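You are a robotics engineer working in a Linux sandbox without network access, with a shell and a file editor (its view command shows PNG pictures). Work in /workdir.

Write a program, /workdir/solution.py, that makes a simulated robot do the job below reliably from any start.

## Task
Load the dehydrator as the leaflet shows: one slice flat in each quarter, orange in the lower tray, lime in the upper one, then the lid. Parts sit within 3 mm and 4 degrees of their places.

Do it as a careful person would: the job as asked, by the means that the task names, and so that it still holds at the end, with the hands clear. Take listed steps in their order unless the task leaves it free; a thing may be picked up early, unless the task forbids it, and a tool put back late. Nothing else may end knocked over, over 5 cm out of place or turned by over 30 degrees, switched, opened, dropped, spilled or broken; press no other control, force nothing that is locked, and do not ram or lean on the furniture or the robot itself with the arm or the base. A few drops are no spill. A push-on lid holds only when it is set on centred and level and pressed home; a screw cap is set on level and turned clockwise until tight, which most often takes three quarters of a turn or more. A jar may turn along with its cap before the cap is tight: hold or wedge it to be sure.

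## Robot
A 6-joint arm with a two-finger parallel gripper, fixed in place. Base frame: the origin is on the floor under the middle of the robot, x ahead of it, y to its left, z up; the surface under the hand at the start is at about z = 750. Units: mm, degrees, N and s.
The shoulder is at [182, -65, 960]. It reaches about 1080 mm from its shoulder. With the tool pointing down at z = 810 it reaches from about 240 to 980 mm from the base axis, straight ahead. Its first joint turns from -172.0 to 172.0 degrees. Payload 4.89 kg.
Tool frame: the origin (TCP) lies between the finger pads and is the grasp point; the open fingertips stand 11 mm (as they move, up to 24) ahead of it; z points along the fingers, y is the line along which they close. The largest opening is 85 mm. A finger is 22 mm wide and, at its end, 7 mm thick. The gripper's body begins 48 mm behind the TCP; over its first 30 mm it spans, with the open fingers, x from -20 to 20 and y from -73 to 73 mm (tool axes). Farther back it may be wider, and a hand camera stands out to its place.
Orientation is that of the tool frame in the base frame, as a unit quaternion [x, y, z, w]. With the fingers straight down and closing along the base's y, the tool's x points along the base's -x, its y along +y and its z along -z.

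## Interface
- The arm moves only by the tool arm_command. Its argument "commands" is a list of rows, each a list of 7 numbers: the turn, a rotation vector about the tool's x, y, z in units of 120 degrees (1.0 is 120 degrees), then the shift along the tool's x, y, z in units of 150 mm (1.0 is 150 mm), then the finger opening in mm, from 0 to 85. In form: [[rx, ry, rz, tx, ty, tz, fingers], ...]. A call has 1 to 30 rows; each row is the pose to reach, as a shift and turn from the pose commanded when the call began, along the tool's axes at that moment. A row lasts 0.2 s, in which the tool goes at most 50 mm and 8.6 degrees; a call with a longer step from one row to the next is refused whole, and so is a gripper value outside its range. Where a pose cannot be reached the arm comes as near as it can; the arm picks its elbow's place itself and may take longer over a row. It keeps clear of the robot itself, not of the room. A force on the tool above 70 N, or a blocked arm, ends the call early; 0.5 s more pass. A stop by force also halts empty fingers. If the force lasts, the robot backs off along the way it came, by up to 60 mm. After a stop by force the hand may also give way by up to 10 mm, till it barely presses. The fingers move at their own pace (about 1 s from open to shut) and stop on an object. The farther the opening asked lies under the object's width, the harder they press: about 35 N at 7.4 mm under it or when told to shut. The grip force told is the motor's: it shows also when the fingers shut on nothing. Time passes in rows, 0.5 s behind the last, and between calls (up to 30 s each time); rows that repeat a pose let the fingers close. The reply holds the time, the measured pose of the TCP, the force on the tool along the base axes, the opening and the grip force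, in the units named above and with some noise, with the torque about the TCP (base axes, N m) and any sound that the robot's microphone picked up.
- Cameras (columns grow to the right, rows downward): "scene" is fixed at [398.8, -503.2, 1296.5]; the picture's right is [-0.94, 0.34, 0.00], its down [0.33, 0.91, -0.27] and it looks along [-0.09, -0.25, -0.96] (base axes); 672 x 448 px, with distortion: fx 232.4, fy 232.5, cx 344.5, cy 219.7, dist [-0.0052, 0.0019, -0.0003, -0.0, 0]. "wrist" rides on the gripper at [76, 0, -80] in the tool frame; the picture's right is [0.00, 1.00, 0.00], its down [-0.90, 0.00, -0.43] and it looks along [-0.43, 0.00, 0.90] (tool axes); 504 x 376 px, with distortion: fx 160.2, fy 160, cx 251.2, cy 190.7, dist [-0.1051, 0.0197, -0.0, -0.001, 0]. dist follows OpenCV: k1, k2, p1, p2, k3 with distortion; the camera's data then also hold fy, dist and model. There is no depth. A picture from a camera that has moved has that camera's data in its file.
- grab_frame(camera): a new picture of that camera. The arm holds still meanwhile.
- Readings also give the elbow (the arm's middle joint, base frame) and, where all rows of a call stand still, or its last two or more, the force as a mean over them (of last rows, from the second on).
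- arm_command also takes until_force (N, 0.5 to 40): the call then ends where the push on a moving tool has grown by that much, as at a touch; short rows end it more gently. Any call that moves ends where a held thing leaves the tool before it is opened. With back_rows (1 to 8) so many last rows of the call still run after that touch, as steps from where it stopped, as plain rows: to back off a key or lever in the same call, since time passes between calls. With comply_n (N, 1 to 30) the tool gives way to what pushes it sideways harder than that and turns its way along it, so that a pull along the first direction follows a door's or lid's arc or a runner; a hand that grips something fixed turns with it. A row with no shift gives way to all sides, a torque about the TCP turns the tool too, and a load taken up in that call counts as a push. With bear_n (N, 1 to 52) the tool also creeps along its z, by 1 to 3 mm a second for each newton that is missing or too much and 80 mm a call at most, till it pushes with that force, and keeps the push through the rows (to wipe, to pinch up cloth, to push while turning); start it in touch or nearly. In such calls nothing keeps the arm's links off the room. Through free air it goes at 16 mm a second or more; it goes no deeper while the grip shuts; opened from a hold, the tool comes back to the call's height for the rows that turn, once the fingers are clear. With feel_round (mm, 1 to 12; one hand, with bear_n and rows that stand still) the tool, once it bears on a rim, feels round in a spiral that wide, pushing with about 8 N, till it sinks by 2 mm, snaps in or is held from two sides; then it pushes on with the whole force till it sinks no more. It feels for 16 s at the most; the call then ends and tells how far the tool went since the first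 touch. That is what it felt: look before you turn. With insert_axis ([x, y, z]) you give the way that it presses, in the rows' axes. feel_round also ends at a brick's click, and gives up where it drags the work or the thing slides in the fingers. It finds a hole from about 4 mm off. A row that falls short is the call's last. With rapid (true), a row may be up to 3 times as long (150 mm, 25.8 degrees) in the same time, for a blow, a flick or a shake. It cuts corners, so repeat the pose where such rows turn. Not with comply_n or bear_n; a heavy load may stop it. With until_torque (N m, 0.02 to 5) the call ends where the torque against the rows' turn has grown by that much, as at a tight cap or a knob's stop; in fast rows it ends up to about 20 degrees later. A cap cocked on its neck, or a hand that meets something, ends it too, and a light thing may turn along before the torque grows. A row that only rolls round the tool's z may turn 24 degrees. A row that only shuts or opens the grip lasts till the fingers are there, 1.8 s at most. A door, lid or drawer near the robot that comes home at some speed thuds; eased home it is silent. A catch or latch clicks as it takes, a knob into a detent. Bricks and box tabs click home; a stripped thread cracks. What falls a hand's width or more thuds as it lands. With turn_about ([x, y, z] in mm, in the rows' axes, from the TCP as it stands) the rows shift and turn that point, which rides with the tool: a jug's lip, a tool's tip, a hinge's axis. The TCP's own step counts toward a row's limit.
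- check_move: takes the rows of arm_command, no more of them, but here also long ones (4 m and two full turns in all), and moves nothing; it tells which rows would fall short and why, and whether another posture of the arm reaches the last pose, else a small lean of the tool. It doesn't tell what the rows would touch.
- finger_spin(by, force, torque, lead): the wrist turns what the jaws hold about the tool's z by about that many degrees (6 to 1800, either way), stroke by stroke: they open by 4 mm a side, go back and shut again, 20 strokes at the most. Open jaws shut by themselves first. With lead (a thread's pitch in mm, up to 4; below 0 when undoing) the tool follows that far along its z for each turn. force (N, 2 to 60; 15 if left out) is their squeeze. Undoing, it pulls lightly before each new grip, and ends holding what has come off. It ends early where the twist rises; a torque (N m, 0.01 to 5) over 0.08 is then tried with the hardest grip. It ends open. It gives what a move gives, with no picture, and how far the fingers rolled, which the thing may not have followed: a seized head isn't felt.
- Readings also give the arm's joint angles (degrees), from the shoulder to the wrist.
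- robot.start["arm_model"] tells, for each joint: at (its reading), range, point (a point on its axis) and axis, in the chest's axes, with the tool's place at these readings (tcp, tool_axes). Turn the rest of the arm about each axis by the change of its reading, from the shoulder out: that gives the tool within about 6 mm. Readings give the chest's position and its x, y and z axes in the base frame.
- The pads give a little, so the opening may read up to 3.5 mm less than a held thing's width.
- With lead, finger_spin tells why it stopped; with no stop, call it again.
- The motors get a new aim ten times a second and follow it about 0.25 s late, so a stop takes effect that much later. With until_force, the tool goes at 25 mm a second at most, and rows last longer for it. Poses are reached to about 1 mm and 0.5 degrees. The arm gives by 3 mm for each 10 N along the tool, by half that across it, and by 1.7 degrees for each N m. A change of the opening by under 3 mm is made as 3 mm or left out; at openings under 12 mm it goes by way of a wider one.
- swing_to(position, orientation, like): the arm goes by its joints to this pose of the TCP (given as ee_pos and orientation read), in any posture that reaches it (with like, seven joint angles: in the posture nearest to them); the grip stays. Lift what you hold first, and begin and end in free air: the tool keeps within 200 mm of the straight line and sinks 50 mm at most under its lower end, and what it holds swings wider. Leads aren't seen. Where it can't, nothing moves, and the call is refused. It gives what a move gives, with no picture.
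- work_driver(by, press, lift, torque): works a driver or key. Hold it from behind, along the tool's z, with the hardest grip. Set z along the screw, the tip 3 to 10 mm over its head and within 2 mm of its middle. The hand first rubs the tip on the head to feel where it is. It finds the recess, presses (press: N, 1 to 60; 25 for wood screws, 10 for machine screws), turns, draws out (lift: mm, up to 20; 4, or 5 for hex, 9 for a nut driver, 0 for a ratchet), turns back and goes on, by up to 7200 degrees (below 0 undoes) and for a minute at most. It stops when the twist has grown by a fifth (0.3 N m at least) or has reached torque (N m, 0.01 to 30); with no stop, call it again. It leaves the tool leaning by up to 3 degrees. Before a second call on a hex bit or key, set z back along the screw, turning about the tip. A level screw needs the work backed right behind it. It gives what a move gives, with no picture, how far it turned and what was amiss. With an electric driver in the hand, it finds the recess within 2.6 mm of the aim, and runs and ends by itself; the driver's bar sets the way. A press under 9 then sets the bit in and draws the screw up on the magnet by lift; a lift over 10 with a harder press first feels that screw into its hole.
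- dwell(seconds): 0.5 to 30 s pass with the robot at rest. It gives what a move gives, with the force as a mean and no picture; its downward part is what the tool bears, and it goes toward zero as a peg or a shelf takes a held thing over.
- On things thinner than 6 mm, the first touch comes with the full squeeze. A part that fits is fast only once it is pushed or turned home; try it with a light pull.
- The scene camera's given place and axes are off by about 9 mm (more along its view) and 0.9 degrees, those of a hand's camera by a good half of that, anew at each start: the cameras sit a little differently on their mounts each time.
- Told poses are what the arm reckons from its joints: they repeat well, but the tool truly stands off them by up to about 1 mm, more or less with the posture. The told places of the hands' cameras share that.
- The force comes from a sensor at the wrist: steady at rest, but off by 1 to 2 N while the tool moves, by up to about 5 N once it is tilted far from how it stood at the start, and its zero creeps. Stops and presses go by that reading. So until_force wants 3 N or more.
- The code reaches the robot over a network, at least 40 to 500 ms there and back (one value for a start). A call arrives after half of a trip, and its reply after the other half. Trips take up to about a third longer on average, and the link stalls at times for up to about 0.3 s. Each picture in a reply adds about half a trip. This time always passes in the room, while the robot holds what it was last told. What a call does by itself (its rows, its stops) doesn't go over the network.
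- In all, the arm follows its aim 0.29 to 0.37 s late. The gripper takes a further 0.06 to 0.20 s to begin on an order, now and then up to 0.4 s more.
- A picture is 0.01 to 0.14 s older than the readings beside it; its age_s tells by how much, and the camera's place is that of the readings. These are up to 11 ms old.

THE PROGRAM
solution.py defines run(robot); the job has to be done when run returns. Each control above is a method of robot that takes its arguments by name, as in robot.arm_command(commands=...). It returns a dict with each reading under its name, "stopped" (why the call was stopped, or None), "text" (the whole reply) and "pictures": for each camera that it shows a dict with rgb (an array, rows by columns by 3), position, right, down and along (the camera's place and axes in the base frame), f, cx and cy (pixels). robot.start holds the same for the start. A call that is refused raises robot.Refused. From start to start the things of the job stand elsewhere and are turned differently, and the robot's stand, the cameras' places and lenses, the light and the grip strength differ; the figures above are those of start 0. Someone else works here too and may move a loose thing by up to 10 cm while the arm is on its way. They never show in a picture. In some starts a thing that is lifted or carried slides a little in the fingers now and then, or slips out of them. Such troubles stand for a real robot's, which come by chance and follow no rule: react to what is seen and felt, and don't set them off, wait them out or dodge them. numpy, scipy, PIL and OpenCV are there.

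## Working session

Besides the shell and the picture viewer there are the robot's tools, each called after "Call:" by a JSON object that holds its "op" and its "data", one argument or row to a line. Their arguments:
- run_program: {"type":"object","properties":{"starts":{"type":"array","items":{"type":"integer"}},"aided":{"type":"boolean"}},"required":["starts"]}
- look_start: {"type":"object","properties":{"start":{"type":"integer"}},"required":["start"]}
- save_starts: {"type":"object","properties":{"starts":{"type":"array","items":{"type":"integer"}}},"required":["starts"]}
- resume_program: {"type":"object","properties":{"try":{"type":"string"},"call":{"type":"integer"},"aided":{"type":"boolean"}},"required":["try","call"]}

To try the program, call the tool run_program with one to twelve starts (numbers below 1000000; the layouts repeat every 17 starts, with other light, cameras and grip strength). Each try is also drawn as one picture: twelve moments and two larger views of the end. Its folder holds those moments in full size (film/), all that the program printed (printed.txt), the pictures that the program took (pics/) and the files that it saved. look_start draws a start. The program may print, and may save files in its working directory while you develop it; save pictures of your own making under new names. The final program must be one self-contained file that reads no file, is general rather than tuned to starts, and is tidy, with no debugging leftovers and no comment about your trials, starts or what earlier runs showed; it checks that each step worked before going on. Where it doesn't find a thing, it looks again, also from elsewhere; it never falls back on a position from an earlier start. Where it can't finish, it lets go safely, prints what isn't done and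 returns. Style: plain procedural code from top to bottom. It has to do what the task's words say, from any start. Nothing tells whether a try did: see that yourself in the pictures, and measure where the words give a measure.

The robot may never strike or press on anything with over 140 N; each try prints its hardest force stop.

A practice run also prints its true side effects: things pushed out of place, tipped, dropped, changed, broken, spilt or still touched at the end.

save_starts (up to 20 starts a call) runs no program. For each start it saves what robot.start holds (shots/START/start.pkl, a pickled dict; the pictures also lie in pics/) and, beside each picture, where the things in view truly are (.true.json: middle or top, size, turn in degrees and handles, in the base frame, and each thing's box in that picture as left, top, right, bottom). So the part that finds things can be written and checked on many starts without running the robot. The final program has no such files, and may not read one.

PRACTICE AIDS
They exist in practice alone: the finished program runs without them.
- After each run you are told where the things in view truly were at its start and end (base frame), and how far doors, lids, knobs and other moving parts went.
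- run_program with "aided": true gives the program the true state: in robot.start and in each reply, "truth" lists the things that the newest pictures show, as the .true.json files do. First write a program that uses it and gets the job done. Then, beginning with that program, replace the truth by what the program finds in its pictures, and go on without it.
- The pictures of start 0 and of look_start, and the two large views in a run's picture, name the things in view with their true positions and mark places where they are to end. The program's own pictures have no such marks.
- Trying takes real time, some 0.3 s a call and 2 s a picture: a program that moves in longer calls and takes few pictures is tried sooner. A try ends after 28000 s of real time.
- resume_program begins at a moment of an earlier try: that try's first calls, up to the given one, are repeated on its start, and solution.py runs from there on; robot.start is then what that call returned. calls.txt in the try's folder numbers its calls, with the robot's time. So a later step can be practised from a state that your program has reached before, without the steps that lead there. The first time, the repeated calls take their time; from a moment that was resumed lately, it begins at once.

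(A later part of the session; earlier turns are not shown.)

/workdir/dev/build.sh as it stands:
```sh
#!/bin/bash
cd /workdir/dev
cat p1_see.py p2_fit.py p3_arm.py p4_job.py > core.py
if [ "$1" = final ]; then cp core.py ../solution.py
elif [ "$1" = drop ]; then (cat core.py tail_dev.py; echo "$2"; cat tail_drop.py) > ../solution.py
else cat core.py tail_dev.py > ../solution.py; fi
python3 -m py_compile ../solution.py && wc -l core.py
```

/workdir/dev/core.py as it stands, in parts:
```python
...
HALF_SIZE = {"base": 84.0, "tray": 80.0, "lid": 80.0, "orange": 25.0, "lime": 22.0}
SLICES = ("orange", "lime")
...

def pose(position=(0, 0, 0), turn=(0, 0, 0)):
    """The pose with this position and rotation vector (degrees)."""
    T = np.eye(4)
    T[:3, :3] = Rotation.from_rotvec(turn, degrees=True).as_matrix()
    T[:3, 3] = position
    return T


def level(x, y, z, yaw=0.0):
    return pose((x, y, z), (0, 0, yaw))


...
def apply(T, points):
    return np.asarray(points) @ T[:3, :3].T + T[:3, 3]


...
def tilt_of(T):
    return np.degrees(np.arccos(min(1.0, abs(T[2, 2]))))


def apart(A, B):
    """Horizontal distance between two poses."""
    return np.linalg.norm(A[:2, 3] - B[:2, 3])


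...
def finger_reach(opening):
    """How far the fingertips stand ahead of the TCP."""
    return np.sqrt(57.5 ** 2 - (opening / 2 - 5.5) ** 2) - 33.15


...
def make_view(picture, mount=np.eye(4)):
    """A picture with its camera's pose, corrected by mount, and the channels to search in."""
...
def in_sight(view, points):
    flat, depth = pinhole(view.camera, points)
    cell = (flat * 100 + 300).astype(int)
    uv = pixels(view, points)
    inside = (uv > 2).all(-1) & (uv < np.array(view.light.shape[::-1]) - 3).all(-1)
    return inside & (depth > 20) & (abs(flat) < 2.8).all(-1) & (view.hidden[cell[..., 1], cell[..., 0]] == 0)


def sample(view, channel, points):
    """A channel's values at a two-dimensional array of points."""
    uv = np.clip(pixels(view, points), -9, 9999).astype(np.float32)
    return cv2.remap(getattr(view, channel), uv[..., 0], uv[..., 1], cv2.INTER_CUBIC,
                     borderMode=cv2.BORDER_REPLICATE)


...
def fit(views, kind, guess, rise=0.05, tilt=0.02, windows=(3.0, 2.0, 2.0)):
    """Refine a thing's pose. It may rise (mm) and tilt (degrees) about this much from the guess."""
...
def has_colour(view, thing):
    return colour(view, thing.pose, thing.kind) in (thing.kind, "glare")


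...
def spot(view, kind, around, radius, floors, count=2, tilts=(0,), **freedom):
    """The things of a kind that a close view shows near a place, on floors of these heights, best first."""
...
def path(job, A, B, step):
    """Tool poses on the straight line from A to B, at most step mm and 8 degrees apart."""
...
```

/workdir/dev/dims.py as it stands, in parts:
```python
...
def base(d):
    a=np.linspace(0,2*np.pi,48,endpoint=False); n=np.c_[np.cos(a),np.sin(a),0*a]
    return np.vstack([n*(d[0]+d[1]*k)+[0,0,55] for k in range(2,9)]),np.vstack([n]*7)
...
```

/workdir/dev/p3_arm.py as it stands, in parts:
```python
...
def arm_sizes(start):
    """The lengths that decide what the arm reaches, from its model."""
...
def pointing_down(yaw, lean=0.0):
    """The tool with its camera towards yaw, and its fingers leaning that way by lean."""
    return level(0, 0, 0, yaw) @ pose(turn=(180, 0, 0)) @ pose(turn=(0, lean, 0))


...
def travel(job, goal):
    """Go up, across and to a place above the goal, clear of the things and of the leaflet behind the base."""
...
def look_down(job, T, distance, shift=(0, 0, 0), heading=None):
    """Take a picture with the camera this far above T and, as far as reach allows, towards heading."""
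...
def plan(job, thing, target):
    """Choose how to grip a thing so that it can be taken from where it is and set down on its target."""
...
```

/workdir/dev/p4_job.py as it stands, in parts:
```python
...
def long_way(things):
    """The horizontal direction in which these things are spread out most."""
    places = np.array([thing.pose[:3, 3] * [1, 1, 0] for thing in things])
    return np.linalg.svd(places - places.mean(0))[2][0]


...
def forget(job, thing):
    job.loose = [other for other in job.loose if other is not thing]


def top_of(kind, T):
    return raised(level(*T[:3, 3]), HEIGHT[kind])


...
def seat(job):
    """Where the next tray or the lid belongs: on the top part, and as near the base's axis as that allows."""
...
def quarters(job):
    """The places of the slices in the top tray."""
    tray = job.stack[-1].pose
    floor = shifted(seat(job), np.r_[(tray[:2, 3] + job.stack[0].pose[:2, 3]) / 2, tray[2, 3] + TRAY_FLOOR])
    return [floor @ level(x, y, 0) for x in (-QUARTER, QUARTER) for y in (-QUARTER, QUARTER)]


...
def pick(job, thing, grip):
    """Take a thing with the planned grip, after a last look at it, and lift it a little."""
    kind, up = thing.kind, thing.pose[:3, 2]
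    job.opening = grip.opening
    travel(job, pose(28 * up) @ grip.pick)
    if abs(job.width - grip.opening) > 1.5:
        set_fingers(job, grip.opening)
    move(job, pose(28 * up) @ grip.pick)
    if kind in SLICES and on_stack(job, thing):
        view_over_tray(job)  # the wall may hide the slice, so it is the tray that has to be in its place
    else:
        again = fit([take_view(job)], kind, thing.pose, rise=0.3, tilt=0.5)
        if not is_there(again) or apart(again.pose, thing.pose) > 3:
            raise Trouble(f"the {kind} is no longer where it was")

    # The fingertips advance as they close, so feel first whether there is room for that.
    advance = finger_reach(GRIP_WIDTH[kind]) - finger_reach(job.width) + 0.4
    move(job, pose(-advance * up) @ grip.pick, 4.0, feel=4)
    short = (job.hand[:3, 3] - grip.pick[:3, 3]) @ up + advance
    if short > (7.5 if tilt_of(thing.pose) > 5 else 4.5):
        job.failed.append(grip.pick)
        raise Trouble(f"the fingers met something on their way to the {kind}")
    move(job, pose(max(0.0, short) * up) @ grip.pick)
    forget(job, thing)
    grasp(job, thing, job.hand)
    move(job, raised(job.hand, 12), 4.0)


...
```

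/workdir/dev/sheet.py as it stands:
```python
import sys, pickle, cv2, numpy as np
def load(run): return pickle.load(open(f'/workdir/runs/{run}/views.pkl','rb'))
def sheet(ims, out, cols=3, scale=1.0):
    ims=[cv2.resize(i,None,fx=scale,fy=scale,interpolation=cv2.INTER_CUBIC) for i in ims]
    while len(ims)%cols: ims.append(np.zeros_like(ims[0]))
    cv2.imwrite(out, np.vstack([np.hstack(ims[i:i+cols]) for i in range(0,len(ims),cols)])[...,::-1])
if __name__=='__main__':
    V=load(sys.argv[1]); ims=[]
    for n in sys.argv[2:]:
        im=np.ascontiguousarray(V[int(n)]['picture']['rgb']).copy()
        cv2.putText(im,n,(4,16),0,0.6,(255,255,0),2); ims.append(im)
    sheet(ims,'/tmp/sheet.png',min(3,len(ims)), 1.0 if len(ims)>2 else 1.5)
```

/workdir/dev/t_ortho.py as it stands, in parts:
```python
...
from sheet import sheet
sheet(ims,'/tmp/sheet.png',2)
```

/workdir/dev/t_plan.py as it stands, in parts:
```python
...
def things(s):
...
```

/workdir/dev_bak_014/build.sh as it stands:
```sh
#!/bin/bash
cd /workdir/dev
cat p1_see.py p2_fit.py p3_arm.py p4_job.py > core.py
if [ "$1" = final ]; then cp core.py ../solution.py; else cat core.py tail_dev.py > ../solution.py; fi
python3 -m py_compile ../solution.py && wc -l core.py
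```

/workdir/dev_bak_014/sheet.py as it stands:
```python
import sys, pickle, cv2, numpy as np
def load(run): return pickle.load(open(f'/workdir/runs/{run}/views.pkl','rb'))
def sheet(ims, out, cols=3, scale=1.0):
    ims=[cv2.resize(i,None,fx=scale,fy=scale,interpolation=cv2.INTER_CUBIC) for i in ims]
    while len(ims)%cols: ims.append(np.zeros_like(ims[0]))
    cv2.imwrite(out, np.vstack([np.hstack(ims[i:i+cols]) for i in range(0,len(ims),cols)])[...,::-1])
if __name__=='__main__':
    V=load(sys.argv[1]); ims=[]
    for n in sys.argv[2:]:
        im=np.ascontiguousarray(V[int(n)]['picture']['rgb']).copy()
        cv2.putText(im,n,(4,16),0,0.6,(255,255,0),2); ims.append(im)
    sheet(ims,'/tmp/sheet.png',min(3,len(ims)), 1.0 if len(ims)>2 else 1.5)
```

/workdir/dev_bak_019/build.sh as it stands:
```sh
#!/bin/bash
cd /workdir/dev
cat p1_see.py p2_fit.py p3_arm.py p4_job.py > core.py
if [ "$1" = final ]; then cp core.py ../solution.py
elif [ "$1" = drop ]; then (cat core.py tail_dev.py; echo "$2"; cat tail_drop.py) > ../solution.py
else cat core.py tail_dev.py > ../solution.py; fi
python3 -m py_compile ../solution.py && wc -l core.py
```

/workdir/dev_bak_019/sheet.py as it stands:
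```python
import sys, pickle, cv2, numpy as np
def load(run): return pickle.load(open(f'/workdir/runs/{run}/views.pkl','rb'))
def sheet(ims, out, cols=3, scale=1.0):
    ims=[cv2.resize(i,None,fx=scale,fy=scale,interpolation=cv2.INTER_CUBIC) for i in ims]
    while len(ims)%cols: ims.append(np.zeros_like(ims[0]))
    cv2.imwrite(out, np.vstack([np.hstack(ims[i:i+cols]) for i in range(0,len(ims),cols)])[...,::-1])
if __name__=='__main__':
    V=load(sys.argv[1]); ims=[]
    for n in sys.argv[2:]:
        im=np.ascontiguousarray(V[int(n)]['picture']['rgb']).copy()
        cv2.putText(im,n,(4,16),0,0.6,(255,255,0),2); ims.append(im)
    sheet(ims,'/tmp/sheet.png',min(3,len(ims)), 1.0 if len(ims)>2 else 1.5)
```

```bash
cd /workdir/dev; cat > verify.py <<'E'
# unaided runs: find the top views of each full tray in pics/, measure slices against the tray, and draw them
from core import *
import sys,glob,json,os,re
from PIL import Image
def pic(f):
    d=json.load(open(f[:-4]+'.json')); d['rgb']=np.array(Image.open(f).convert('RGB')); return d
rows=[]
for arg in sys.argv[1:]:
    run,x,y=arg.split(':'); x,y=float(x),float(y)
    files=sorted(glob.glob(f'/workdir/runs/{run}/pics/*wrist.png'),key=lambda f:int(os.path.basename(f).split('_')[0]))
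    tiles=[]; txt=run
    for kind,z in (('orange',807),('lime',832)):
        best=None
        for f in files[::-1]:
            d=json.load(open(f[:-4]+'.json')); p=np.array(d['position'])
            if np.hypot(p[0]-x,p[1]-y)>75 or abs(p[2]-(z+30+185))>9: continue
            view=make_view(pic(f))
            t=spot(view,'tray',level(x,y,z),25,z+np.array([-8,-4,0,4,8]),1,rise=10,tilt=3)
            if not t: continue
            T=t[0].pose; S=[fit([view],kind,T@level(a,b,7),windows=(4.,2.,2.)) for a in (-41,41) for b in (-41,41)]
            if all(s.quality>0.6 and has_colour(view,s) for s in S): best=(view,T,S,f); break
        if not best: txt+=f' {kind}: NOT SEEN FULL'; tiles.append(np.zeros((200,200,3),np.uint8)); continue
        view,T,S,f=best
        e=[np.hypot(*(abs((np.linalg.inv(T)@s.pose)[:2,3])-41)) for s in S]
        txt+=f' | {kind} {os.path.basename(f)[:3]} off '+' '.join(f'{v:.1f}' for v in e)
        line=np.linspace(-90,90,200); P=np.stack([*np.meshgrid(line,-line),np.full((200,200),13.)],-1)
        im=sample(view,'rgb',apply(T,P)).clip(0,255).astype(np.uint8).copy()
        cv2.putText(im,run.split('start')[1],(2,14),0,0.5,(255,0,255),2); tiles.append(im)
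    print(txt); rows.append(np.vstack(tiles))
cv2.imwrite('/tmp/verify.png',np.hstack(rows)[...,::-1])
E
python3 verify.py 021_start37:435:-733 021_start38:407:-725 021_start39:416:-729 021_start40:436:-716 021_start41:328:-769 021_start42:445:-732
cat > ev2.py <<'E'
import re,glob,sys,os,numpy as np
from sheet import load
A={0:[],1:[],2:[]}
for f in sorted(sum([glob.glob('/workdir/runs/%s_start*'%r) for r in sys.argv[1:]],[])):
    if not os.path.exists(f+'/views.pkl'): continue
    V=load(os.path.basename(f)); base=None; P={}
    for v in V:
        for t in v['truth'] or []:
            if 'yaw' not in t: continue
            c=np.array(t['centre'],float)
            if 'base' in t['name']: y=np.radians(t['yaw']); R=np.array([[np.cos(y),np.sin(y)],[-np.sin(y),np.cos(y)]]); base=c[:2]; size=t.get('size')
            if base is not None and ('tray' in t['name'] or 'lid' in t['name']) and c[2] in (822,847,872) and np.hypot(*(c[:2]-base))<8: P[int((c[2]-822)/25)]=R@(c[:2]-base)
    for k in P: A[k].append(P[k])
print(size)
for k in A: a=np.array(A[k]); print(k,len(a),a.mean(0).round(2),a.std(0).round(2),a.min(0).round(1),a.max(0).round(1))
E
python3 ev2.py 013 014 015 016 018 020
```

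```text
021_start37 | orange 177 off 0.8 0.4 0.2 1.1 | lime 296 off 0.8 1.2 0.9 1.2
021_start38 | orange 176 off 1.3 0.7 0.8 0.7 | lime 296 off 0.9 0.9 0.8 0.8
021_start39 | orange 164 off 0.7 0.5 1.3 0.4 | lime 295 off 0.3 0.6 0.9 0.2
021_start40 | orange 171 off 0.9 0.2 0.6 1.0 | lime 314 off 0.7 0.6 1.6 0.7
021_start41 | orange 161 off 0.3 0.9 0.5 0.7 | lime 281 off 0.3 1.5 0.7 0.9
021_start42 | orange 181 off 0.3 0.8 0.4 0.8 | lime 302 off 0.3 0.4 0.2 0.8
[168.0, 170.0, 62.0]
0 41 [0.29 1.3 ] [0.61 0.61] [-1.  -0.1] [1.2 2.1]
1 37 [0.33 1.29] [0.7  0.57] [-1.1 -0. ] [1.9 3. ]
2 35 [0.2  1.32] [0.74 0.66] [-1.1 -0.1] [2.2 3.1]
```

View /tmp/verify.png

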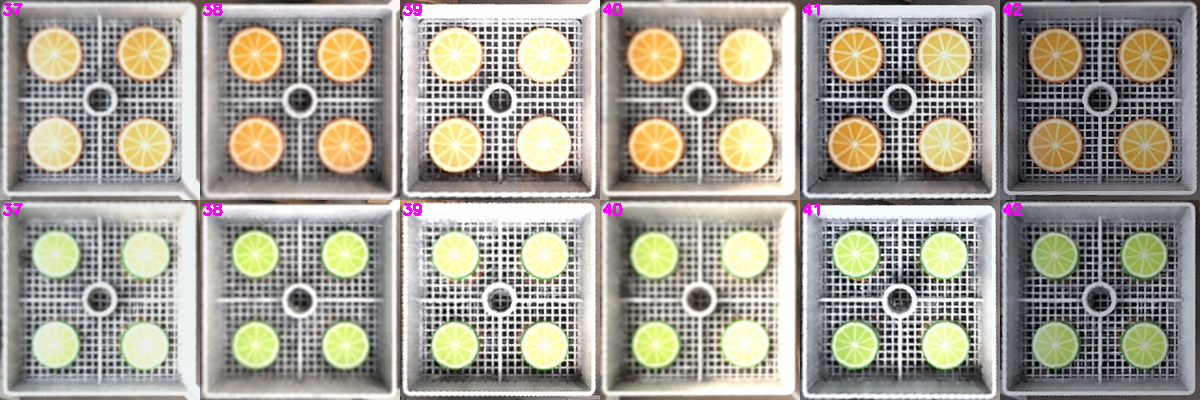

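View /workdir/runs/021_start38/film.png

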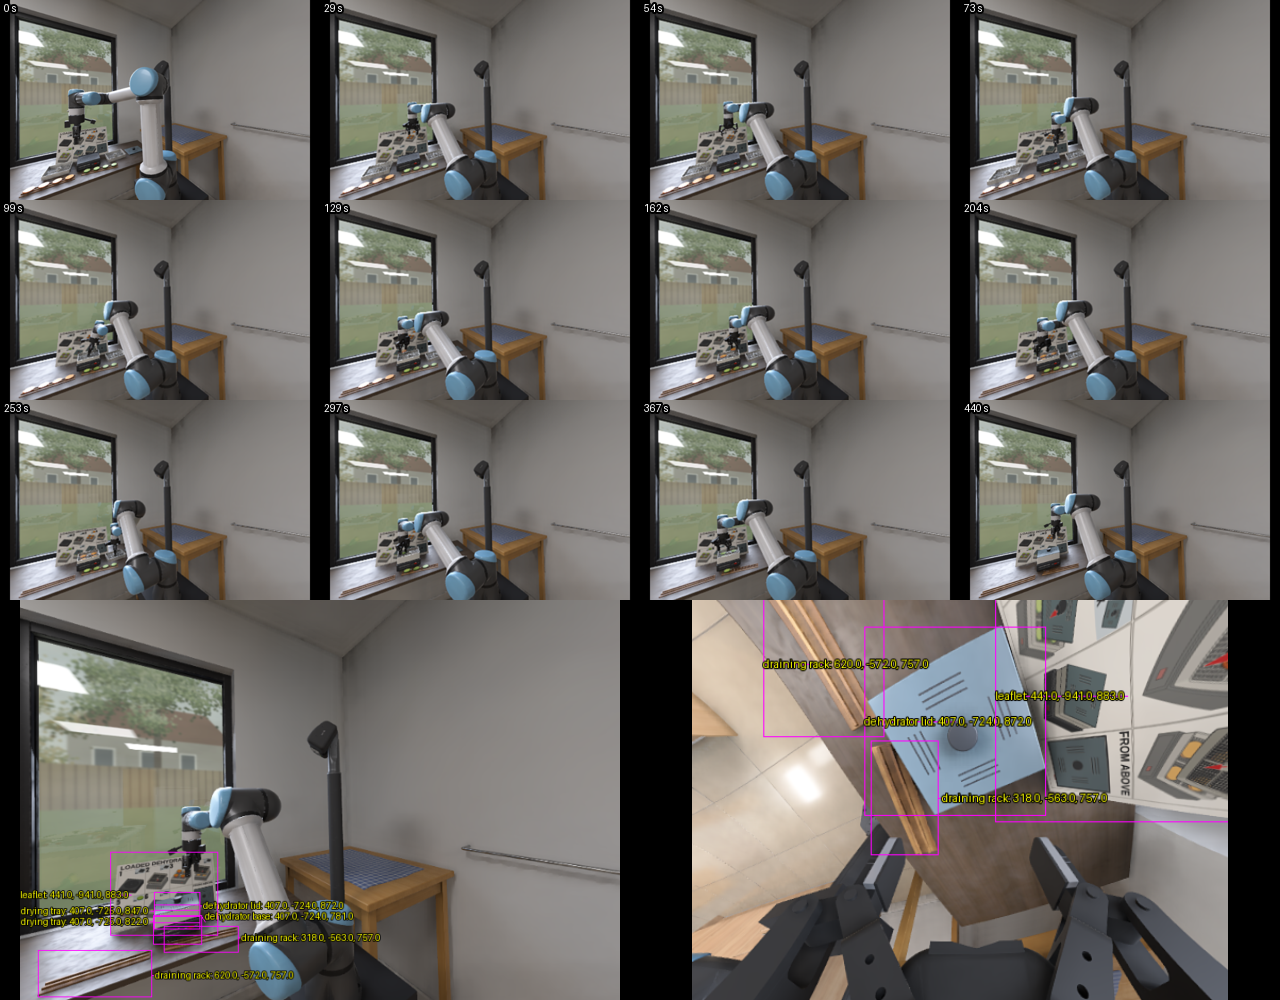

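```bash
cd /workdir/dev; cat > t_rack.py <<'E'
from core import *
import sys,glob,json,os
from PIL import Image
def pic(f):
    d=json.load(open(f[:-4]+'.json')); d['rgb']=np.array(Image.open(f).convert('RGB')); return d
run=sys.argv[1]; T=level(*map(float,sys.argv[2:6])); tiles=[]
files=sorted(glob.glob(f'/workdir/runs/{run}/pics/*wrist.png'),key=lambda f:int(os.path.basename(f).split('_')[0]))
for f in files:
    view=make_view(pic(f)); n=int(os.path.basename(f).split('_')[0])
    if n<int(sys.argv[6]) or np.linalg.norm(view.camera[:2,3]-T[:2,3])>190: continue
    P=np.stack([*np.meshgrid(np.arange(160,-160,-1.),np.arange(-45,45,1.)),np.zeros((90,320))],-1)
    if in_sight(view,apply(T,P)).mean()<0.5: continue
    im=sample(view,'rgb',apply(T,P)).clip(0,255).astype(np.uint8).copy()
    cv2.rectangle(im,(30,17),(290,73),(0,255,255),1); cv2.putText(im,str(n),(2,12),0,0.45,(255,0,255),2); tiles.append(im)
while len(tiles)%4: tiles.append(0*tiles[0])
cv2.imwrite('/tmp/sheet.png',np.vstack([np.hstack(tiles[i:i+4]) for i in range(0,len(tiles),4)])[...,::-1])
E
python3 t_rack.py 021_start38 323 -566 756 169 170
```

```text
(no output)
```

View /tmp/sheet.png

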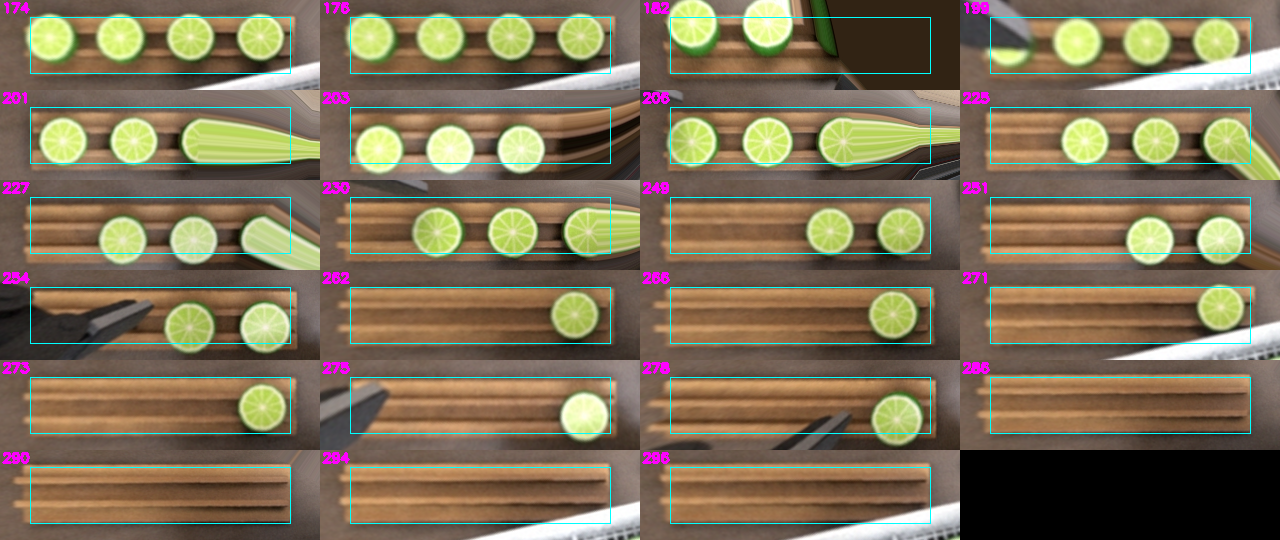

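```bash
cd /workdir/dev; ./build.sh
```

```text
1189 core.py
```

Call:
{"op": "run_program", "data": {
  "starts": [38,43,44,45,46,47,48,49],
  "aided": true
}}

```text
start 38: the program ran to its end; ended at 431 s after 271 calls; force stops 0; side effects: none; picture: runs/022_start38/film.png
truly, at the start (base frame, mm): dehydrator base middle [407.0, -724.0, 781.0], turned -179.0 degrees; drying tray middle [609.0, -744.0, 765.0], turned 178.0 degrees; orange slice middle [718.0, -572.0, 767.0], turned -180.0 degrees; orange slice middle [653.0, -572.0, 767.0], turned -140.0 degrees; orange slice middle [588.0, -572.0, 767.0], turned -100.0 degrees; orange slice middle [523.0, -572.0, 767.0], turned -60.0 degrees; drying tray middle [186.0, -724.0, 765.0], turned -175.0 degrees; lime slice middle [418.0, -585.0, 767.0], turned 169.0 degrees; lime slice middle [355.0, -572.0, 767.0], turned -151.0 degrees; lime slice middle [291.0, -560.0, 767.0], turned -111.0 degrees; lime slice middle [227.0, -547.0, 767.0], turned -71.0 degrees; dehydrator lid middle [-13.0, -744.0, 765.0], turned 93.0 degrees; draining rack middle [323.0, -566.0, 757.0], turned 169.0 degrees; draining rack middle [620.0, -572.0, 757.0], turned -180.0 degrees
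truly, at the end (base frame, mm): dehydrator base middle [407.0, -724.0, 781.0], turned -179.0 degrees; drying tray middle [406.0, -725.0, 822.0], turned -179.0 degrees; drying tray middle [407.0, -725.0, 847.0], turned -179.0 degrees; dehydrator lid middle [407.0, -726.0, 872.0], turned 91.0 degrees; draining rack middle [323.0, -566.0, 757.0], turned 169.0 degrees; leaflet middle [441.0, -941.0, 883.0], turned -179.0 degrees; draining rack middle [620.0, -572.0, 757.0], turned -180.0 degrees
The dehydrator is loaded.

start 43: the program ran to its end; ended at 455 s after 288 calls; force stops 0; side effects: none; picture: runs/022_start43/film.png
truly, at the start (base frame, mm): dehydrator base middle [432.0, -725.0, 781.0], turned -178.0 degrees; drying tray middle [640.0, -731.0, 765.0], turned -83.0 degrees; orange slice middle [715.0, -582.0, 767.0], turned 171.0 degrees; orange slice middle [650.0, -572.0, 767.0], turned -149.0 degrees; orange slice middle [586.0, -562.0, 767.0], turned -109.0 degrees; orange slice middle [522.0, -552.0, 767.0], turned -69.0 degrees; drying tray middle [218.0, -720.0, 765.0], turned -167.0 degrees; lime slice middle [377.0, -575.0, 767.0], turned 175.0 degrees; lime slice middle [312.0, -569.0, 767.0], turned -145.0 degrees; lime slice middle [247.0, -564.0, 767.0], turned -105.0 degrees; lime slice middle [182.0, -558.0, 767.0], turned -65.0 degrees; dehydrator lid middle [-28.0, -675.0, 765.0], turned 140.0 degrees
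truly, at the end (base frame, mm): dehydrator lid middle [431.0, -726.0, 872.0], turned -178.0 degrees; leaflet middle [420.0, -941.0, 883.0], turned 180.0 degrees; draining rack middle [281.0, -568.0, 757.0], turned 175.0 degrees; draining rack middle [618.0, -567.0, 757.0], turned 171.0 degrees
The dehydrator is loaded.

start 44: the program ran to its end; ended at 450 s after 268 calls; force stops 0; side effects: none; picture: runs/022_start44/film.png
truly, at the start (base frame, mm): dehydrator base middle [469.0, -780.0, 781.0], turned -179.0 degrees; drying tray middle [705.0, -789.0, 765.0], turned -177.0 degrees; orange slice middle [724.0, -630.0, 767.0], turned 169.0 degrees; orange slice middle [661.0, -618.0, 767.0], turned -151.0 degrees; orange slice middle [597.0, -606.0, 767.0], turned -111.0 degrees; orange slice middle [533.0, -594.0, 767.0], turned -71.0 degrees; drying tray middle [265.0, -764.0, 765.0], turned 177.0 degrees; lime slice middle [411.0, -628.0, 767.0], turned 175.0 degrees; lime slice middle [346.0, -622.0, 767.0], turned -145.0 degrees; lime slice middle [282.0, -616.0, 767.0], turned -105.0 degrees; lime slice middle [217.0, -611.0, 767.0], turned -65.0 degrees; dehydrator lid middle [38.0, -708.0, 765.0], turned -43.0 degrees
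truly, at the end (base frame, mm): dehydrator base middle [469.0, -780.0, 781.0], turned -179.0 degrees; drying tray middle [469.0, -781.0, 822.0], turned -179.0 degrees; drying tray middle [468.0, -781.0, 847.0], turned -179.0 degrees; dehydrator lid middle [468.0, -781.0, 872.0], turned 1.0 degrees; leaflet middle [469.0, -992.0, 883.0], turned 179.0 degrees; draining rack middle [315.0, -621.0, 757.0], turned 175.0 degrees; draining rack middle [629.0, -612.0, 757.0], turned 169.0 degrees
The dehydrator is loaded.

start 45: the program ran to its end; ended at 509 s after 299 calls; force stops 0; side effects: none; picture: runs/022_start45/film.png
truly, at the start (base frame, mm): dehydrator base middle [361.0, -721.0, 781.0], turned 176.0 degrees; drying tray middle [580.0, -721.0, 765.0], turned 167.0 degrees; orange slice middle [597.0, -575.0, 767.0], turned 167.0 degrees; orange slice middle [533.0, -559.0, 767.0], turned -153.0 degrees; orange slice middle [470.0, -544.0, 767.0], turned -113.0 degrees; orange slice middle [407.0, -529.0, 767.0], turned -73.0 degrees; drying tray middle [175.0, -720.0, 765.0], turned 180.0 degrees; lime slice middle [277.0, -542.0, 767.0], turned -175.0 degrees; lime slice middle [213.0, -547.0, 767.0], turned -135.0 degrees; lime slice middle [148.0, -553.0, 767.0], turned -95.0 degrees; lime slice middle [83.0, -559.0, 767.0], turned -55.0 degrees; dehydrator lid middle [-21.0, -745.0, 765.0], turned 101.0 degrees; draining rack middle [502.0, -552.0, 757.0], turned 167.0 degrees
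truly, at the end (base frame, mm): dehydrator base middle [361.0, -721.0, 781.0], turned 176.0 degrees; drying tray middle [361.0, -722.0, 822.0], turned 176.0 degrees; drying tray middle [360.0, -723.0, 847.0], turned 177.0 degrees; dehydrator lid middle [361.0, -722.0, 872.0], turned 86.0 degrees; leaflet middle [389.0, -939.0, 883.0], turned 179.0 degrees; draining rack middle [180.0, -550.0, 757.0], turned -175.0 degrees; draining rack middle [502.0, -552.0, 757.0], turned 167.0 degrees
The dehydrator is loaded.

start 46: the program ran to its end; ended at 428 s after 275 calls; force stops 0; side effects: none; picture: runs/022_start46/film.png
truly, at the start (base frame, mm): dehydrator base middle [423.0, -761.0, 781.0], turned -180.0 degrees; drying tray middle [613.0, -783.0, 765.0], turned 178.0 degrees; orange slice middle [680.0, -614.0, 767.0], turned 179.0 degrees; orange slice middle [615.0, -612.0, 767.0], turned -141.0 degrees; orange slice middle [550.0, -611.0, 767.0], turned -101.0 degrees; orange slice middle [485.0, -609.0, 767.0], turned -61.0 degrees; drying tray middle [194.0, -736.0, 765.0], turned 172.0 degrees; lime slice middle [387.0, -578.0, 767.0], turned 178.0 degrees; lime slice middle [322.0, -576.0, 767.0], turned -142.0 degrees; lime slice middle [257.0, -574.0, 767.0], turned -102.0 degrees; lime slice middle [192.0, -571.0, 767.0], turned -62.0 degrees; dehydrator lid middle [-23.0, -901.0, 765.0], turned 26.0 degrees
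truly, at the end (base frame, mm): dehydrator base middle [423.0, -761.0, 781.0], turned -180.0 degrees; drying tray middle [423.0, -763.0, 822.0], turned -180.0 degrees; drying tray middle [423.0, -763.0, 847.0], turned 180.0 degrees; dehydrator lid middle [423.0, -763.0, 872.0], turned 0.0 degrees; draining rack middle [290.0, -575.0, 757.0], turned 178.0 degrees; draining rack middle [582.0, -611.0, 757.0], turned 178.0 degrees; leaflet middle [489.0, -992.0, 883.0], turned -178.0 degrees
The dehydrator is loaded.

start 47: the program ran to its end; ended at 410 s after 267 calls; force stops 0; side effects: none; picture: runs/022_start47/film.png
truly, at the start (base frame, mm): dehydrator base middle [372.0, -683.0, 781.0], turned -176.0 degrees; drying tray middle [590.0, -673.0, 765.0], turned -180.0 degrees; orange slice middle [656.0, -483.0, 767.0], turned -164.0 degrees; orange slice middle [593.0, -501.0, 767.0], turned -124.0 degrees; orange slice middle [531.0, -519.0, 767.0], turned -84.0 degrees; orange slice middle [468.0, -537.0, 767.0], turned -44.0 degrees; drying tray middle [180.0, -637.0, 765.0], turned 177.0 degrees; lime slice middle [274.0, -506.0, 767.0], turned 172.0 degrees; lime slice middle [210.0, -497.0, 767.0], turned -148.0 degrees; lime slice middle [145.0, -488.0, 767.0], turned -108.0 degrees; lime slice middle [81.0, -479.0, 767.0], turned -68.0 degrees; dehydrator lid middle [-64.0, -763.0, 765.0], turned -38.0 degrees; draining rack middle [562.0, -510.0, 757.0], turned -164.0 degrees
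truly, at the end (base frame, mm): dehydrator base middle [372.0, -683.0, 781.0], turned -176.0 degrees; drying tray middle [372.0, -684.0, 822.0], turned -176.0 degrees; drying tray middle [372.0, -684.0, 847.0], turned -176.0 degrees; dehydrator lid middle [372.0, -684.0, 872.0], turned 4.0 degrees; leaflet middle [370.0, -891.0, 883.0], turned 180.0 degrees; draining rack middle [178.0, -493.0, 757.0], turned 172.0 degrees; draining rack middle [562.0, -510.0, 757.0], turned -164.0 degrees
The dehydrator is loaded.

start 48: the program ran to its end; ended at 395 s after 283 calls; force stops 0; side effects: none; picture: runs/022_start48/film.png
truly, at the start (base frame, mm): dehydrator base middle [432.0, -723.0, 781.0], turned -6.0 degrees; drying tray middle [712.0, -685.0, 765.0], turned -94.0 degrees; orange slice middle [659.0, -526.0, 767.0], turned -172.0 degrees; orange slice middle [595.0, -534.0, 767.0], turned -132.0 degrees; orange slice middle [531.0, -543.0, 767.0], turned -92.0 degrees; orange slice middle [466.0, -552.0, 767.0], turned -52.0 degrees; drying tray middle [229.0, -737.0, 765.0], turned -173.0 degrees; lime slice middle [374.0, -571.0, 767.0], turned 179.0 degrees; lime slice middle [309.0, -570.0, 767.0], turned -141.0 degrees; lime slice middle [244.0, -569.0, 767.0], turned -101.0 degrees; lime slice middle [179.0, -567.0, 767.0], turned -61.0 degrees; dehydrator lid middle [0.0, -633.0, 765.0], turned -54.0 degrees; tea towel middle [-511.0, -561.0, 911.0], its own corners [[-745.0, -896.0, 911.0], [-282.0, -892.0, 912.0], [-274.0, -230.0, 911.0], [-737.0, -235.0, 911.0]], 100% lying open
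truly, at the end (base frame, mm): dehydrator base middle [432.0, -723.0, 781.0], turned -6.0 degrees; drying tray middle [432.0, -721.0, 822.0], turned -96.0 degrees; drying tray middle [432.0, -722.0, 847.0], turned 174.0 degrees; dehydrator lid middle [433.0, -722.0, 872.0], turned -96.0 degrees; leaflet middle [420.0, -941.0, 883.0], turned 180.0 degrees; draining rack middle [277.0, -569.0, 757.0], turned 179.0 degrees; draining rack middle [563.0, -539.0, 757.0], turned -172.0 degrees
The dehydrator is loaded.

start 49: the program ran to its end; ended at 504 s after 273 calls; force stops 0; side effects: none; picture: runs/022_start49/film.png
truly, at the start (base frame, mm): dehydrator base middle [332.0, -636.0, 781.0], turned -175.0 degrees; drying tray middle [642.0, -692.0, 765.0], turned -85.0 degrees; orange slice middle [577.0, -467.0, 767.0], turned -176.0 degrees; orange slice middle [512.0, -471.0, 767.0], turned -136.0 degrees; orange slice middle [448.0, -475.0, 767.0], turned -96.0 degrees; orange slice middle [383.0, -479.0, 767.0], turned -56.0 degrees; drying tray middle [102.0, -592.0, 765.0], turned -3.0 degrees; lime slice middle [279.0, -424.0, 767.0], turned -177.0 degrees; lime slice middle [214.0, -428.0, 767.0], turned -137.0 degrees; lime slice middle [149.0, -432.0, 767.0], turned -97.0 degrees; lime slice middle [84.0, -436.0, 767.0], turned -57.0 degrees; dehydrator lid middle [-100.0, -570.0, 765.0], turned 162.0 degrees
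truly, at the end (base frame, mm): dehydrator base middle [332.0, -636.0, 781.0], turned -175.0 degrees; drying tray middle [332.0, -638.0, 822.0], turned -85.0 degrees; drying tray middle [331.0, -638.0, 847.0], turned 5.0 degrees; dehydrator lid middle [332.0, -638.0, 872.0], turned -175.0 degrees; leaflet middle [320.0, -841.0, 883.0], turned 180.0 degrees; draining rack middle [480.0, -473.0, 757.0], turned -177.0 degrees; draining rack middle [182.0, -430.0, 757.0], turned -177.0 degrees
The dehydrator is loaded.
```

```bash
cd /workdir/dev; python3 ev.py 022; n=$(grep -n "plan \[lime" ../runs/022_start38/log.txt | tail -1 | cut -d: -f1); sed -n "$n,+10p" ../runs/022_start38/log.txt | cut -c1-190; python3 t_place.py 022 | head -8; echo; echo "slice picks with a touch:"; python3 - <<'E'
import re,glob
P=r'\(([-\d.]+),([-\d.]+),([-\d.]+) y([-\d.]+) t([-\d.]+)\)'
n=0
for f in sorted(glob.glob('/workdir/runs/02[02]_start*/log.txt')+glob.glob('/workdir/runs/01[45]_start*/log.txt')):
    L=open(f).read().split('\n')
    for i,l in enumerate(L):
        if re.search(r'\] plan \[(lime|orange)',l) and 'TROUBLE' not in l:
            n+=1
            for j in range(i,min(i+12,len(L))):
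                if 'feel' in L[j]:
                    g,a=[list(map(float,x)) for x in re.findall(P,L[j])]
                    if 'True' in L[j] or a[2]-g[2]>1.2:
                        g2=re.findall(P,L[j+1])[1]; pk=re.findall(P,l)[2]
                        print(f.split('/')[3],l.split('[')[2][:4],'True' in L[j],'short %.1f'%(a[2]-g[2]),'final above plan %.1f'%(float(g2[2])-float(pk[2])),'yaw',g[3],'lean',g[4],l.split()[-1])
                    break
print(n)
E
```

```text
022_start38 8 slices vs base max 1.3 vs tray max 1.3 z [817, 842] parts [(1.0, 822, 0), (0.0, 847, 0), (1.0, 872, 0)]
022_start43 8 slices vs base max 2.6 vs tray max 1.7 z [817, 842] parts [(1.0, 822, 0), (1.4, 847, 0), (1.0, 872, 0)]
022_start44 8 slices vs base max 1.5 vs tray max 1.0 z [817, 842] parts [(0.0, 822, 0), (1.0, 847, 0), (1.0, 872, 0)]
022_start45 8 slices vs base max 1.7 vs tray max 2.0 z [817, 842] parts [(0.1, 822, 0), (1.4, 847, 1), (0.1, 872, 0)]
022_start46 8 slices vs base max 2.0 vs tray max 1.0 z [817, 842] parts [(1.0, 822, 0), (1.0, 847, 0), (1.0, 872, 0)]
022_start47 8 slices vs base max 1.8 vs tray max 1.8 z [817, 842] parts [(0.1, 822, 0), (0.1, 847, 0), (0.1, 872, 0)]
022_start48 8 slices vs base max 1.9 vs tray max 1.8 z [817, 842] parts [(1.0, 822, 0), (0.1, 847, 0), (0.9, 872, 0)]
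022_start49 8 slices vs base max 2.0 vs tray max 1.6 z [817, 842] parts [(1.0, 822, 0), (1.5, 847, 0), (1.0, 872, 0)]
[232 367s] plan [lime(417.5,-585.3,763.9 y0.0 t0.0)q1.00 (364.4,-684.6,838.9 y1.2 t0.0)] -> cost 21.8 pick (417.9,-584.8,785.1 y50.0 t8.0) place (364.9,-684.1,860.1 y46.2 t8.0) open 56.0 
[233 371s] move [(417.9,-584.8,905.2 y50.0 t8.0) 45.0] -> False at (417.9,-584.9,904.8 y50.1 t7.5) w56.3 F0.1
[234 372s] move [(417.9,-584.8,813.1 y50.0 t8.0)] -> False at (418.2,-585.1,812.7 y50.0 t8.2) w56.3 F0.1
[235 372s] take_view [] -> view66 
[236 376s] move [(417.9,-584.8,782.5 y50.0 t8.0) 4.0] -> True at (417.7,-585.2,784.9 y49.9 t8.1) w56.3 F0.4 feel
[237 377s] move [(417.9,-584.8,787.5 y50.0 t8.0)] -> False at (418.6,-584.2,786.9 y50.0 t8.2) w56.3 F0.1
[238 378s] set_fingers [41.0] -> None 
[239 380s] move [(418.7,-584.3,799.3 y49.9 t8.1) 4.0] -> False at (417.9,-585.0,799.3 y50.0 t8.2) w43.0 F5.5
[239 380s] pick [lime(417.5,-585.3,763.9 y0.0 t0.0)q1.00 cost 21.8 pick (417.9,-584.8,785.1 y50.0 t8.0) place (364.9,-684.1,860.1 y46.2 t8.0) open 56.0] -> None 
[240 382s] move [(417.9,-585.0,905.2 y50.0 t8.2) 25.0] -> False at (417.7,-584.6,904.9 y50.0 t8.2) w43.0 F5.1
[241 384s] move [(365.7,-683.7,905.2 y46.2 t8.0) 25.0] -> False at (365.2,-683.7,905.0 y46.3 t7.7) w43.0 F5.6
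64 cols: start lime ex ey armx army gap inx iny inz lean
[45.    0.5   0.03 -0.16 -0.   -0.12  7.79 -0.42 -0.49 20.09  0.69]
[3.24 0.5  0.47 0.57 0.35 0.3  0.83 1.04 0.94 1.03 2.48]
norm q [0.57 1.25 1.4  1.64]
[[48.    0.   -0.39  1.59 -0.53  0.3   6.9  -1.4   0.7  18.7   0.  ]]
[[ 0.12  1.    0.03  0.4  -0.16  0.06 -0.04  0.04  0.16  0.06]
 [-0.13  0.03  1.   -0.2   0.37 -0.2  -0.05  0.34  0.02  0.07]]
38 [ 0.28 -0.15  7.87  0.66  0.51]; 43 [-0.11 -0.14  7.53 -0.82 -1.04]; 44 [ 0.08 -0.03  8.13 -1.46 -1.04]; 45 [ 0.02 -0.26  7.81 -0.16  0.28]; 46 [ 0.1  -0.17  7.79 -0.75 -1.14]; 47 [ 0.18 -0.59  7.96 -0.6  -1.18]; 48 [-0.29  0.3   7.45 -0.2   0.29]; 49 [-0.02 -0.25  7.81 -0.06 -0.61]; 
slice picks with a touch:
014_start21 oran True short 9.8 final above plan 0.0 yaw -45.0 lean 0.0 56.0
014_start21 oran True short 18.4 final above plan 0.0 yaw -45.0 lean 0.0 56.0
014_start21 oran True short 16.1 final above plan 0.0 yaw -45.0 lean 0.0 56.0
014_start21 oran True short 16.5 final above plan 0.0 yaw -45.0 lean 0.0 56.0
014_start22 lime True short 2.5 final above plan 2.0 yaw 50.0 lean 0.0 56.0
014_start28 oran True short 2.7 final above plan 2.6 yaw 45.0 lean 0.0 56.0
015_start18 lime True short 2.6 final above plan 2.8 yaw 40.0 lean 0.0 56.0
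015_start21 lime True short 2.6 final above plan 2.5 yaw 35.0 lean 0.0 56.0
015_start21 lime True short 2.9 final above plan 2.0 yaw 55.0 lean 0.0 56.0
015_start24 lime True short 2.6 final above plan 2.8 yaw 50.0 lean 0.0 56.0
015_start31 lime True short 2.8 final above plan 3.0 yaw 45.0 lean 0.0 56.0
020_start10 oran True short 3.4 final above plan 3.3 yaw 25.0 lean 16.0 62.0
020_start10 lime True short 2.7 final above plan 2.3 yaw 40.0 lean 0.0 56.0
020_start35 oran True short 3.1 final above plan 2.8 yaw 95.0 lean 0.0 62.0
020_start35 oran True short 3.2 final above plan 3.1 yaw 75.0 lean 0.0 62.0
020_start35 oran True short 2.9 final above plan 2.1 yaw 40.0 lean 0.0 56.0
020_start35 oran True short 5.2 final above plan 4.6 yaw 68.7 lean 6.1 62.0
020_start35 lime True short 2.6 final above plan 2.2 yaw 40.0 lean 0.0 56.0
020_start7 lime True short 2.7 final above plan 2.8 yaw 50.0 lean 0.0 56.0
022_start38 lime True short 2.8 final above plan 2.6 yaw 40.0 lean 0.0 56.0
022_start38 lime True short 2.4 final above plan 1.8 yaw 50.0 lean 8.0 56.0
022_start44 lime False short 1.3 final above plan -0.1 yaw 35.0 lean 0.0 56.0
022_start46 oran True short 2.4 final above plan 2.0 yaw 45.0 lean 0.0 62.0
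022_start48 lime True short 2.5 final above plan 1.9 yaw 45.0 lean 0.0 56.0
022_start49 oran True short 2.3 final above plan 2.3 yaw 50.0 lean 0.0 62.0
229
```

```bash
cd /workdir/dev; python3 - <<'E'
def sub(f,a,b):
    s=open(f).read(); assert s.count(a)==1,(f,a,s.count(a)); open(f,'w').write(s.replace(a,b))
sub('p4_job.py','finger_reach(job.width) + 0.4','finger_reach(job.width) + 0.9')
sub('p4_job.py','short > (7.5 if tilt_of(thing.pose) > 5 else 4.5)','short > (8 if tilt_of(thing.pose) > 5 else 5)')
E
./build.sh; sed -n 20,60p t_plan.py; python3 - <<'E'
# how far and where were things really moved by the other person?
import re,glob,os,sys
sys.path.insert(0,'/workdir/dev')
import numpy as np
from sheet import load
for f in sorted(glob.glob('/workdir/runs/0[12][0-9]_start*')):
    if not os.path.exists(f+'/log.txt'): continue
    L=open(f+'/log.txt').read()
    if 'on purpose' in L: continue
    for m in re.finditer(r'examine \[(\w+)\(([-\d.]+),([-\d.]+),[-\d.]+ y([-\d.]+)[^\]]*\] -> \w+\(([-\d.]+),([-\d.]+),[-\d.]+ y([-\d.]+)',L):
        a=np.array(m.groups()[1:],float); d=a[3:5]-a[:2]
        if np.hypot(*d)>18: print(os.path.basename(f),m[1],a[:2],d.round(),round((a[5]-a[2]+45)%90-45))
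E
```

```text
1189 core.py
    T=things(s); base=[t for t in T if t.kind=='base'][0]
    job=SimpleNamespace(arm=arm_sizes(d),held=None,table=750,loose=[t for t in T if t is not base],stack=[base],failed=[],rows={},middle=base.pose,inwards=np.array([0,-1.,0]),hand=level(400,-600,1000)@pointing_down(90),width=85)
    out=[]
    for t in sorted([t for t in T if t.kind in('tray','lid')],key=lambda t:-t.pose[0,3]):
        job.least=99; job.n=0; t0=time.time()
        try:
            look_down(job,top_of(t.kind,t.pose),190); lk=f(job.hand)
            g=plan(job,t,seat(job)); travel(job,g.pick); job.hand=g.pick
            job.held=SimpleNamespace(kind=t.kind,pose=np.linalg.inv(g.pick)@t.pose); forget(job,t); travel(job,g.place); job.held=None
            t.pose=seat(job); job.stack.append(t); look_down(job,top_of(t.kind,t.pose),190)
            out.append(f'{t.kind} look {lk} pick {f(g.pick)} place {f(g.place)} lee {job.least:.0f} n{job.n}')
        except Trouble as e: out.append(f'{t.kind} {e}')
    print(s,' | '.join(out))
012_start10 tray [ 703.7 -789.1] [-58.  -4.] 0
012_start8 lid [ -39.7 -681.4] [ 59. -74.] 0
013_start2 tray [ 659.2 -698.6] [ 47. -37.] 0
013_start6 orange [ 361.6 -559.7] [ 96. -17.] 0
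```

```bash
cd /workdir/dev; cat > t_mc.py <<'E'
import os; os.environ['OMP_NUM_THREADS']='1'; os.environ['OPENBLAS_NUM_THREADS']='1'
exec(open('t_plan.py').read().split("for s in range(17):")[0])
import sys
rng=np.random.default_rng(int(sys.argv[1]))
def poly(t,h=None):
    h=HALF_SIZE[t.kind]+4 if h is None else h
    return apply(t.pose,[[-h,-h,0],[h,-h,0],[h,h,0],[-h,h,0]])[:,:2].astype(np.float32)
n=bad=0
for s in list(range(17))*int(sys.argv[2]):
    T=things(s); base=[t for t in T if t.kind=='base'][0]
    big=[t for t in T if t.kind not in SLICES]; mv=big[rng.integers(4)]; P0=mv.pose.copy()
    for _ in range(200):
        a,r=rng.uniform(0,6.3),rng.uniform(50,100); mv.pose=pose((r*np.cos(a),r*np.sin(a),0))@P0
        if mv.pose[1,3]>base.pose[1,3]-110 and all(cv2.intersectConvexConvex(poly(mv),poly(o,32 if o.kind in SLICES else None))[0]==0 for o in T if o is not mv): break
    else: mv.pose=P0
    job=SimpleNamespace(arm=arm_sizes(d),held=None,table=750,loose=[t for t in T if t is not base],stack=[base],failed=[],rows={},middle=base.pose,inwards=np.array([0,-1.,0]),hand=level(400,-600,1000)@pointing_down(90),width=85)
    out=[]; n+=1
    for kind,t in zip(SLICES+(None,),sorted([t for t in T if t.kind=='tray'],key=lambda t:-t.pose[0,3])+[t for t in T if t.kind=='lid']):
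        job.least=99; job.n=0
        try:
            look_down(job,top_of(t.kind,t.pose),190)
            g=plan(job,t,seat(job)); travel(job,g.pick); job.hand=g.pick
            job.held=SimpleNamespace(kind=t.kind,pose=np.linalg.inv(g.pick)@t.pose); forget(job,t); travel(job,g.place); job.held=None
            if job.least<-12: out.append(f'{t.kind} leeway {job.least:.0f}')
        except Trouble as e: out.append(f'{t.kind}{t.pose[:2,3].round()} {e}')
        forget(job,t); t.pose=seat(job); job.stack.append(t)
        if kind and mv is base:
            row=sorted([x for x in T if x.kind==kind],key=lambda x:-apart(x.pose,base.pose)); job.rows[kind]=long_way(row)
            for x,q in zip(row,sorted(quarters(job),key=lambda T:-np.hypot(*T[:2,3]))):
                try: g=plan(job,x,q); job.hand=g.place
                except Trouble as e: out.append(f'{kind} at {x.pose[:2,3].round()} -> {q[:2,3].round()} XXX')
                forget(job,x)
    if out: bad+=1; print(s,mv.kind,P0[:2,3].round(),(mv.pose-P0)[:2,3].round(),'base',base.pose[:2,3].round(),out,flush=True)
print(n,bad)
E
timeout 560 python3 t_mc.py 1 5 > /tmp/mc1.txt 2>&1 & timeout 560 python3 t_mc.py 2 5 > /tmp/mc2.txt 2>&1; wait; cat /tmp/mc1.txt /tmp/mc2.txt | cut -c1-260
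```

```text
85 0
85 0
```

```bash
cd /workdir/dev; ./build.sh drop "DROP_SEED=2; DROP_MAX=3; DROP_NEAR=0.25; DROP_P=dict(tray=0.15,lid=0.6,orange=0.3,lime=0.5)"
```

```text
1189 core.py
```

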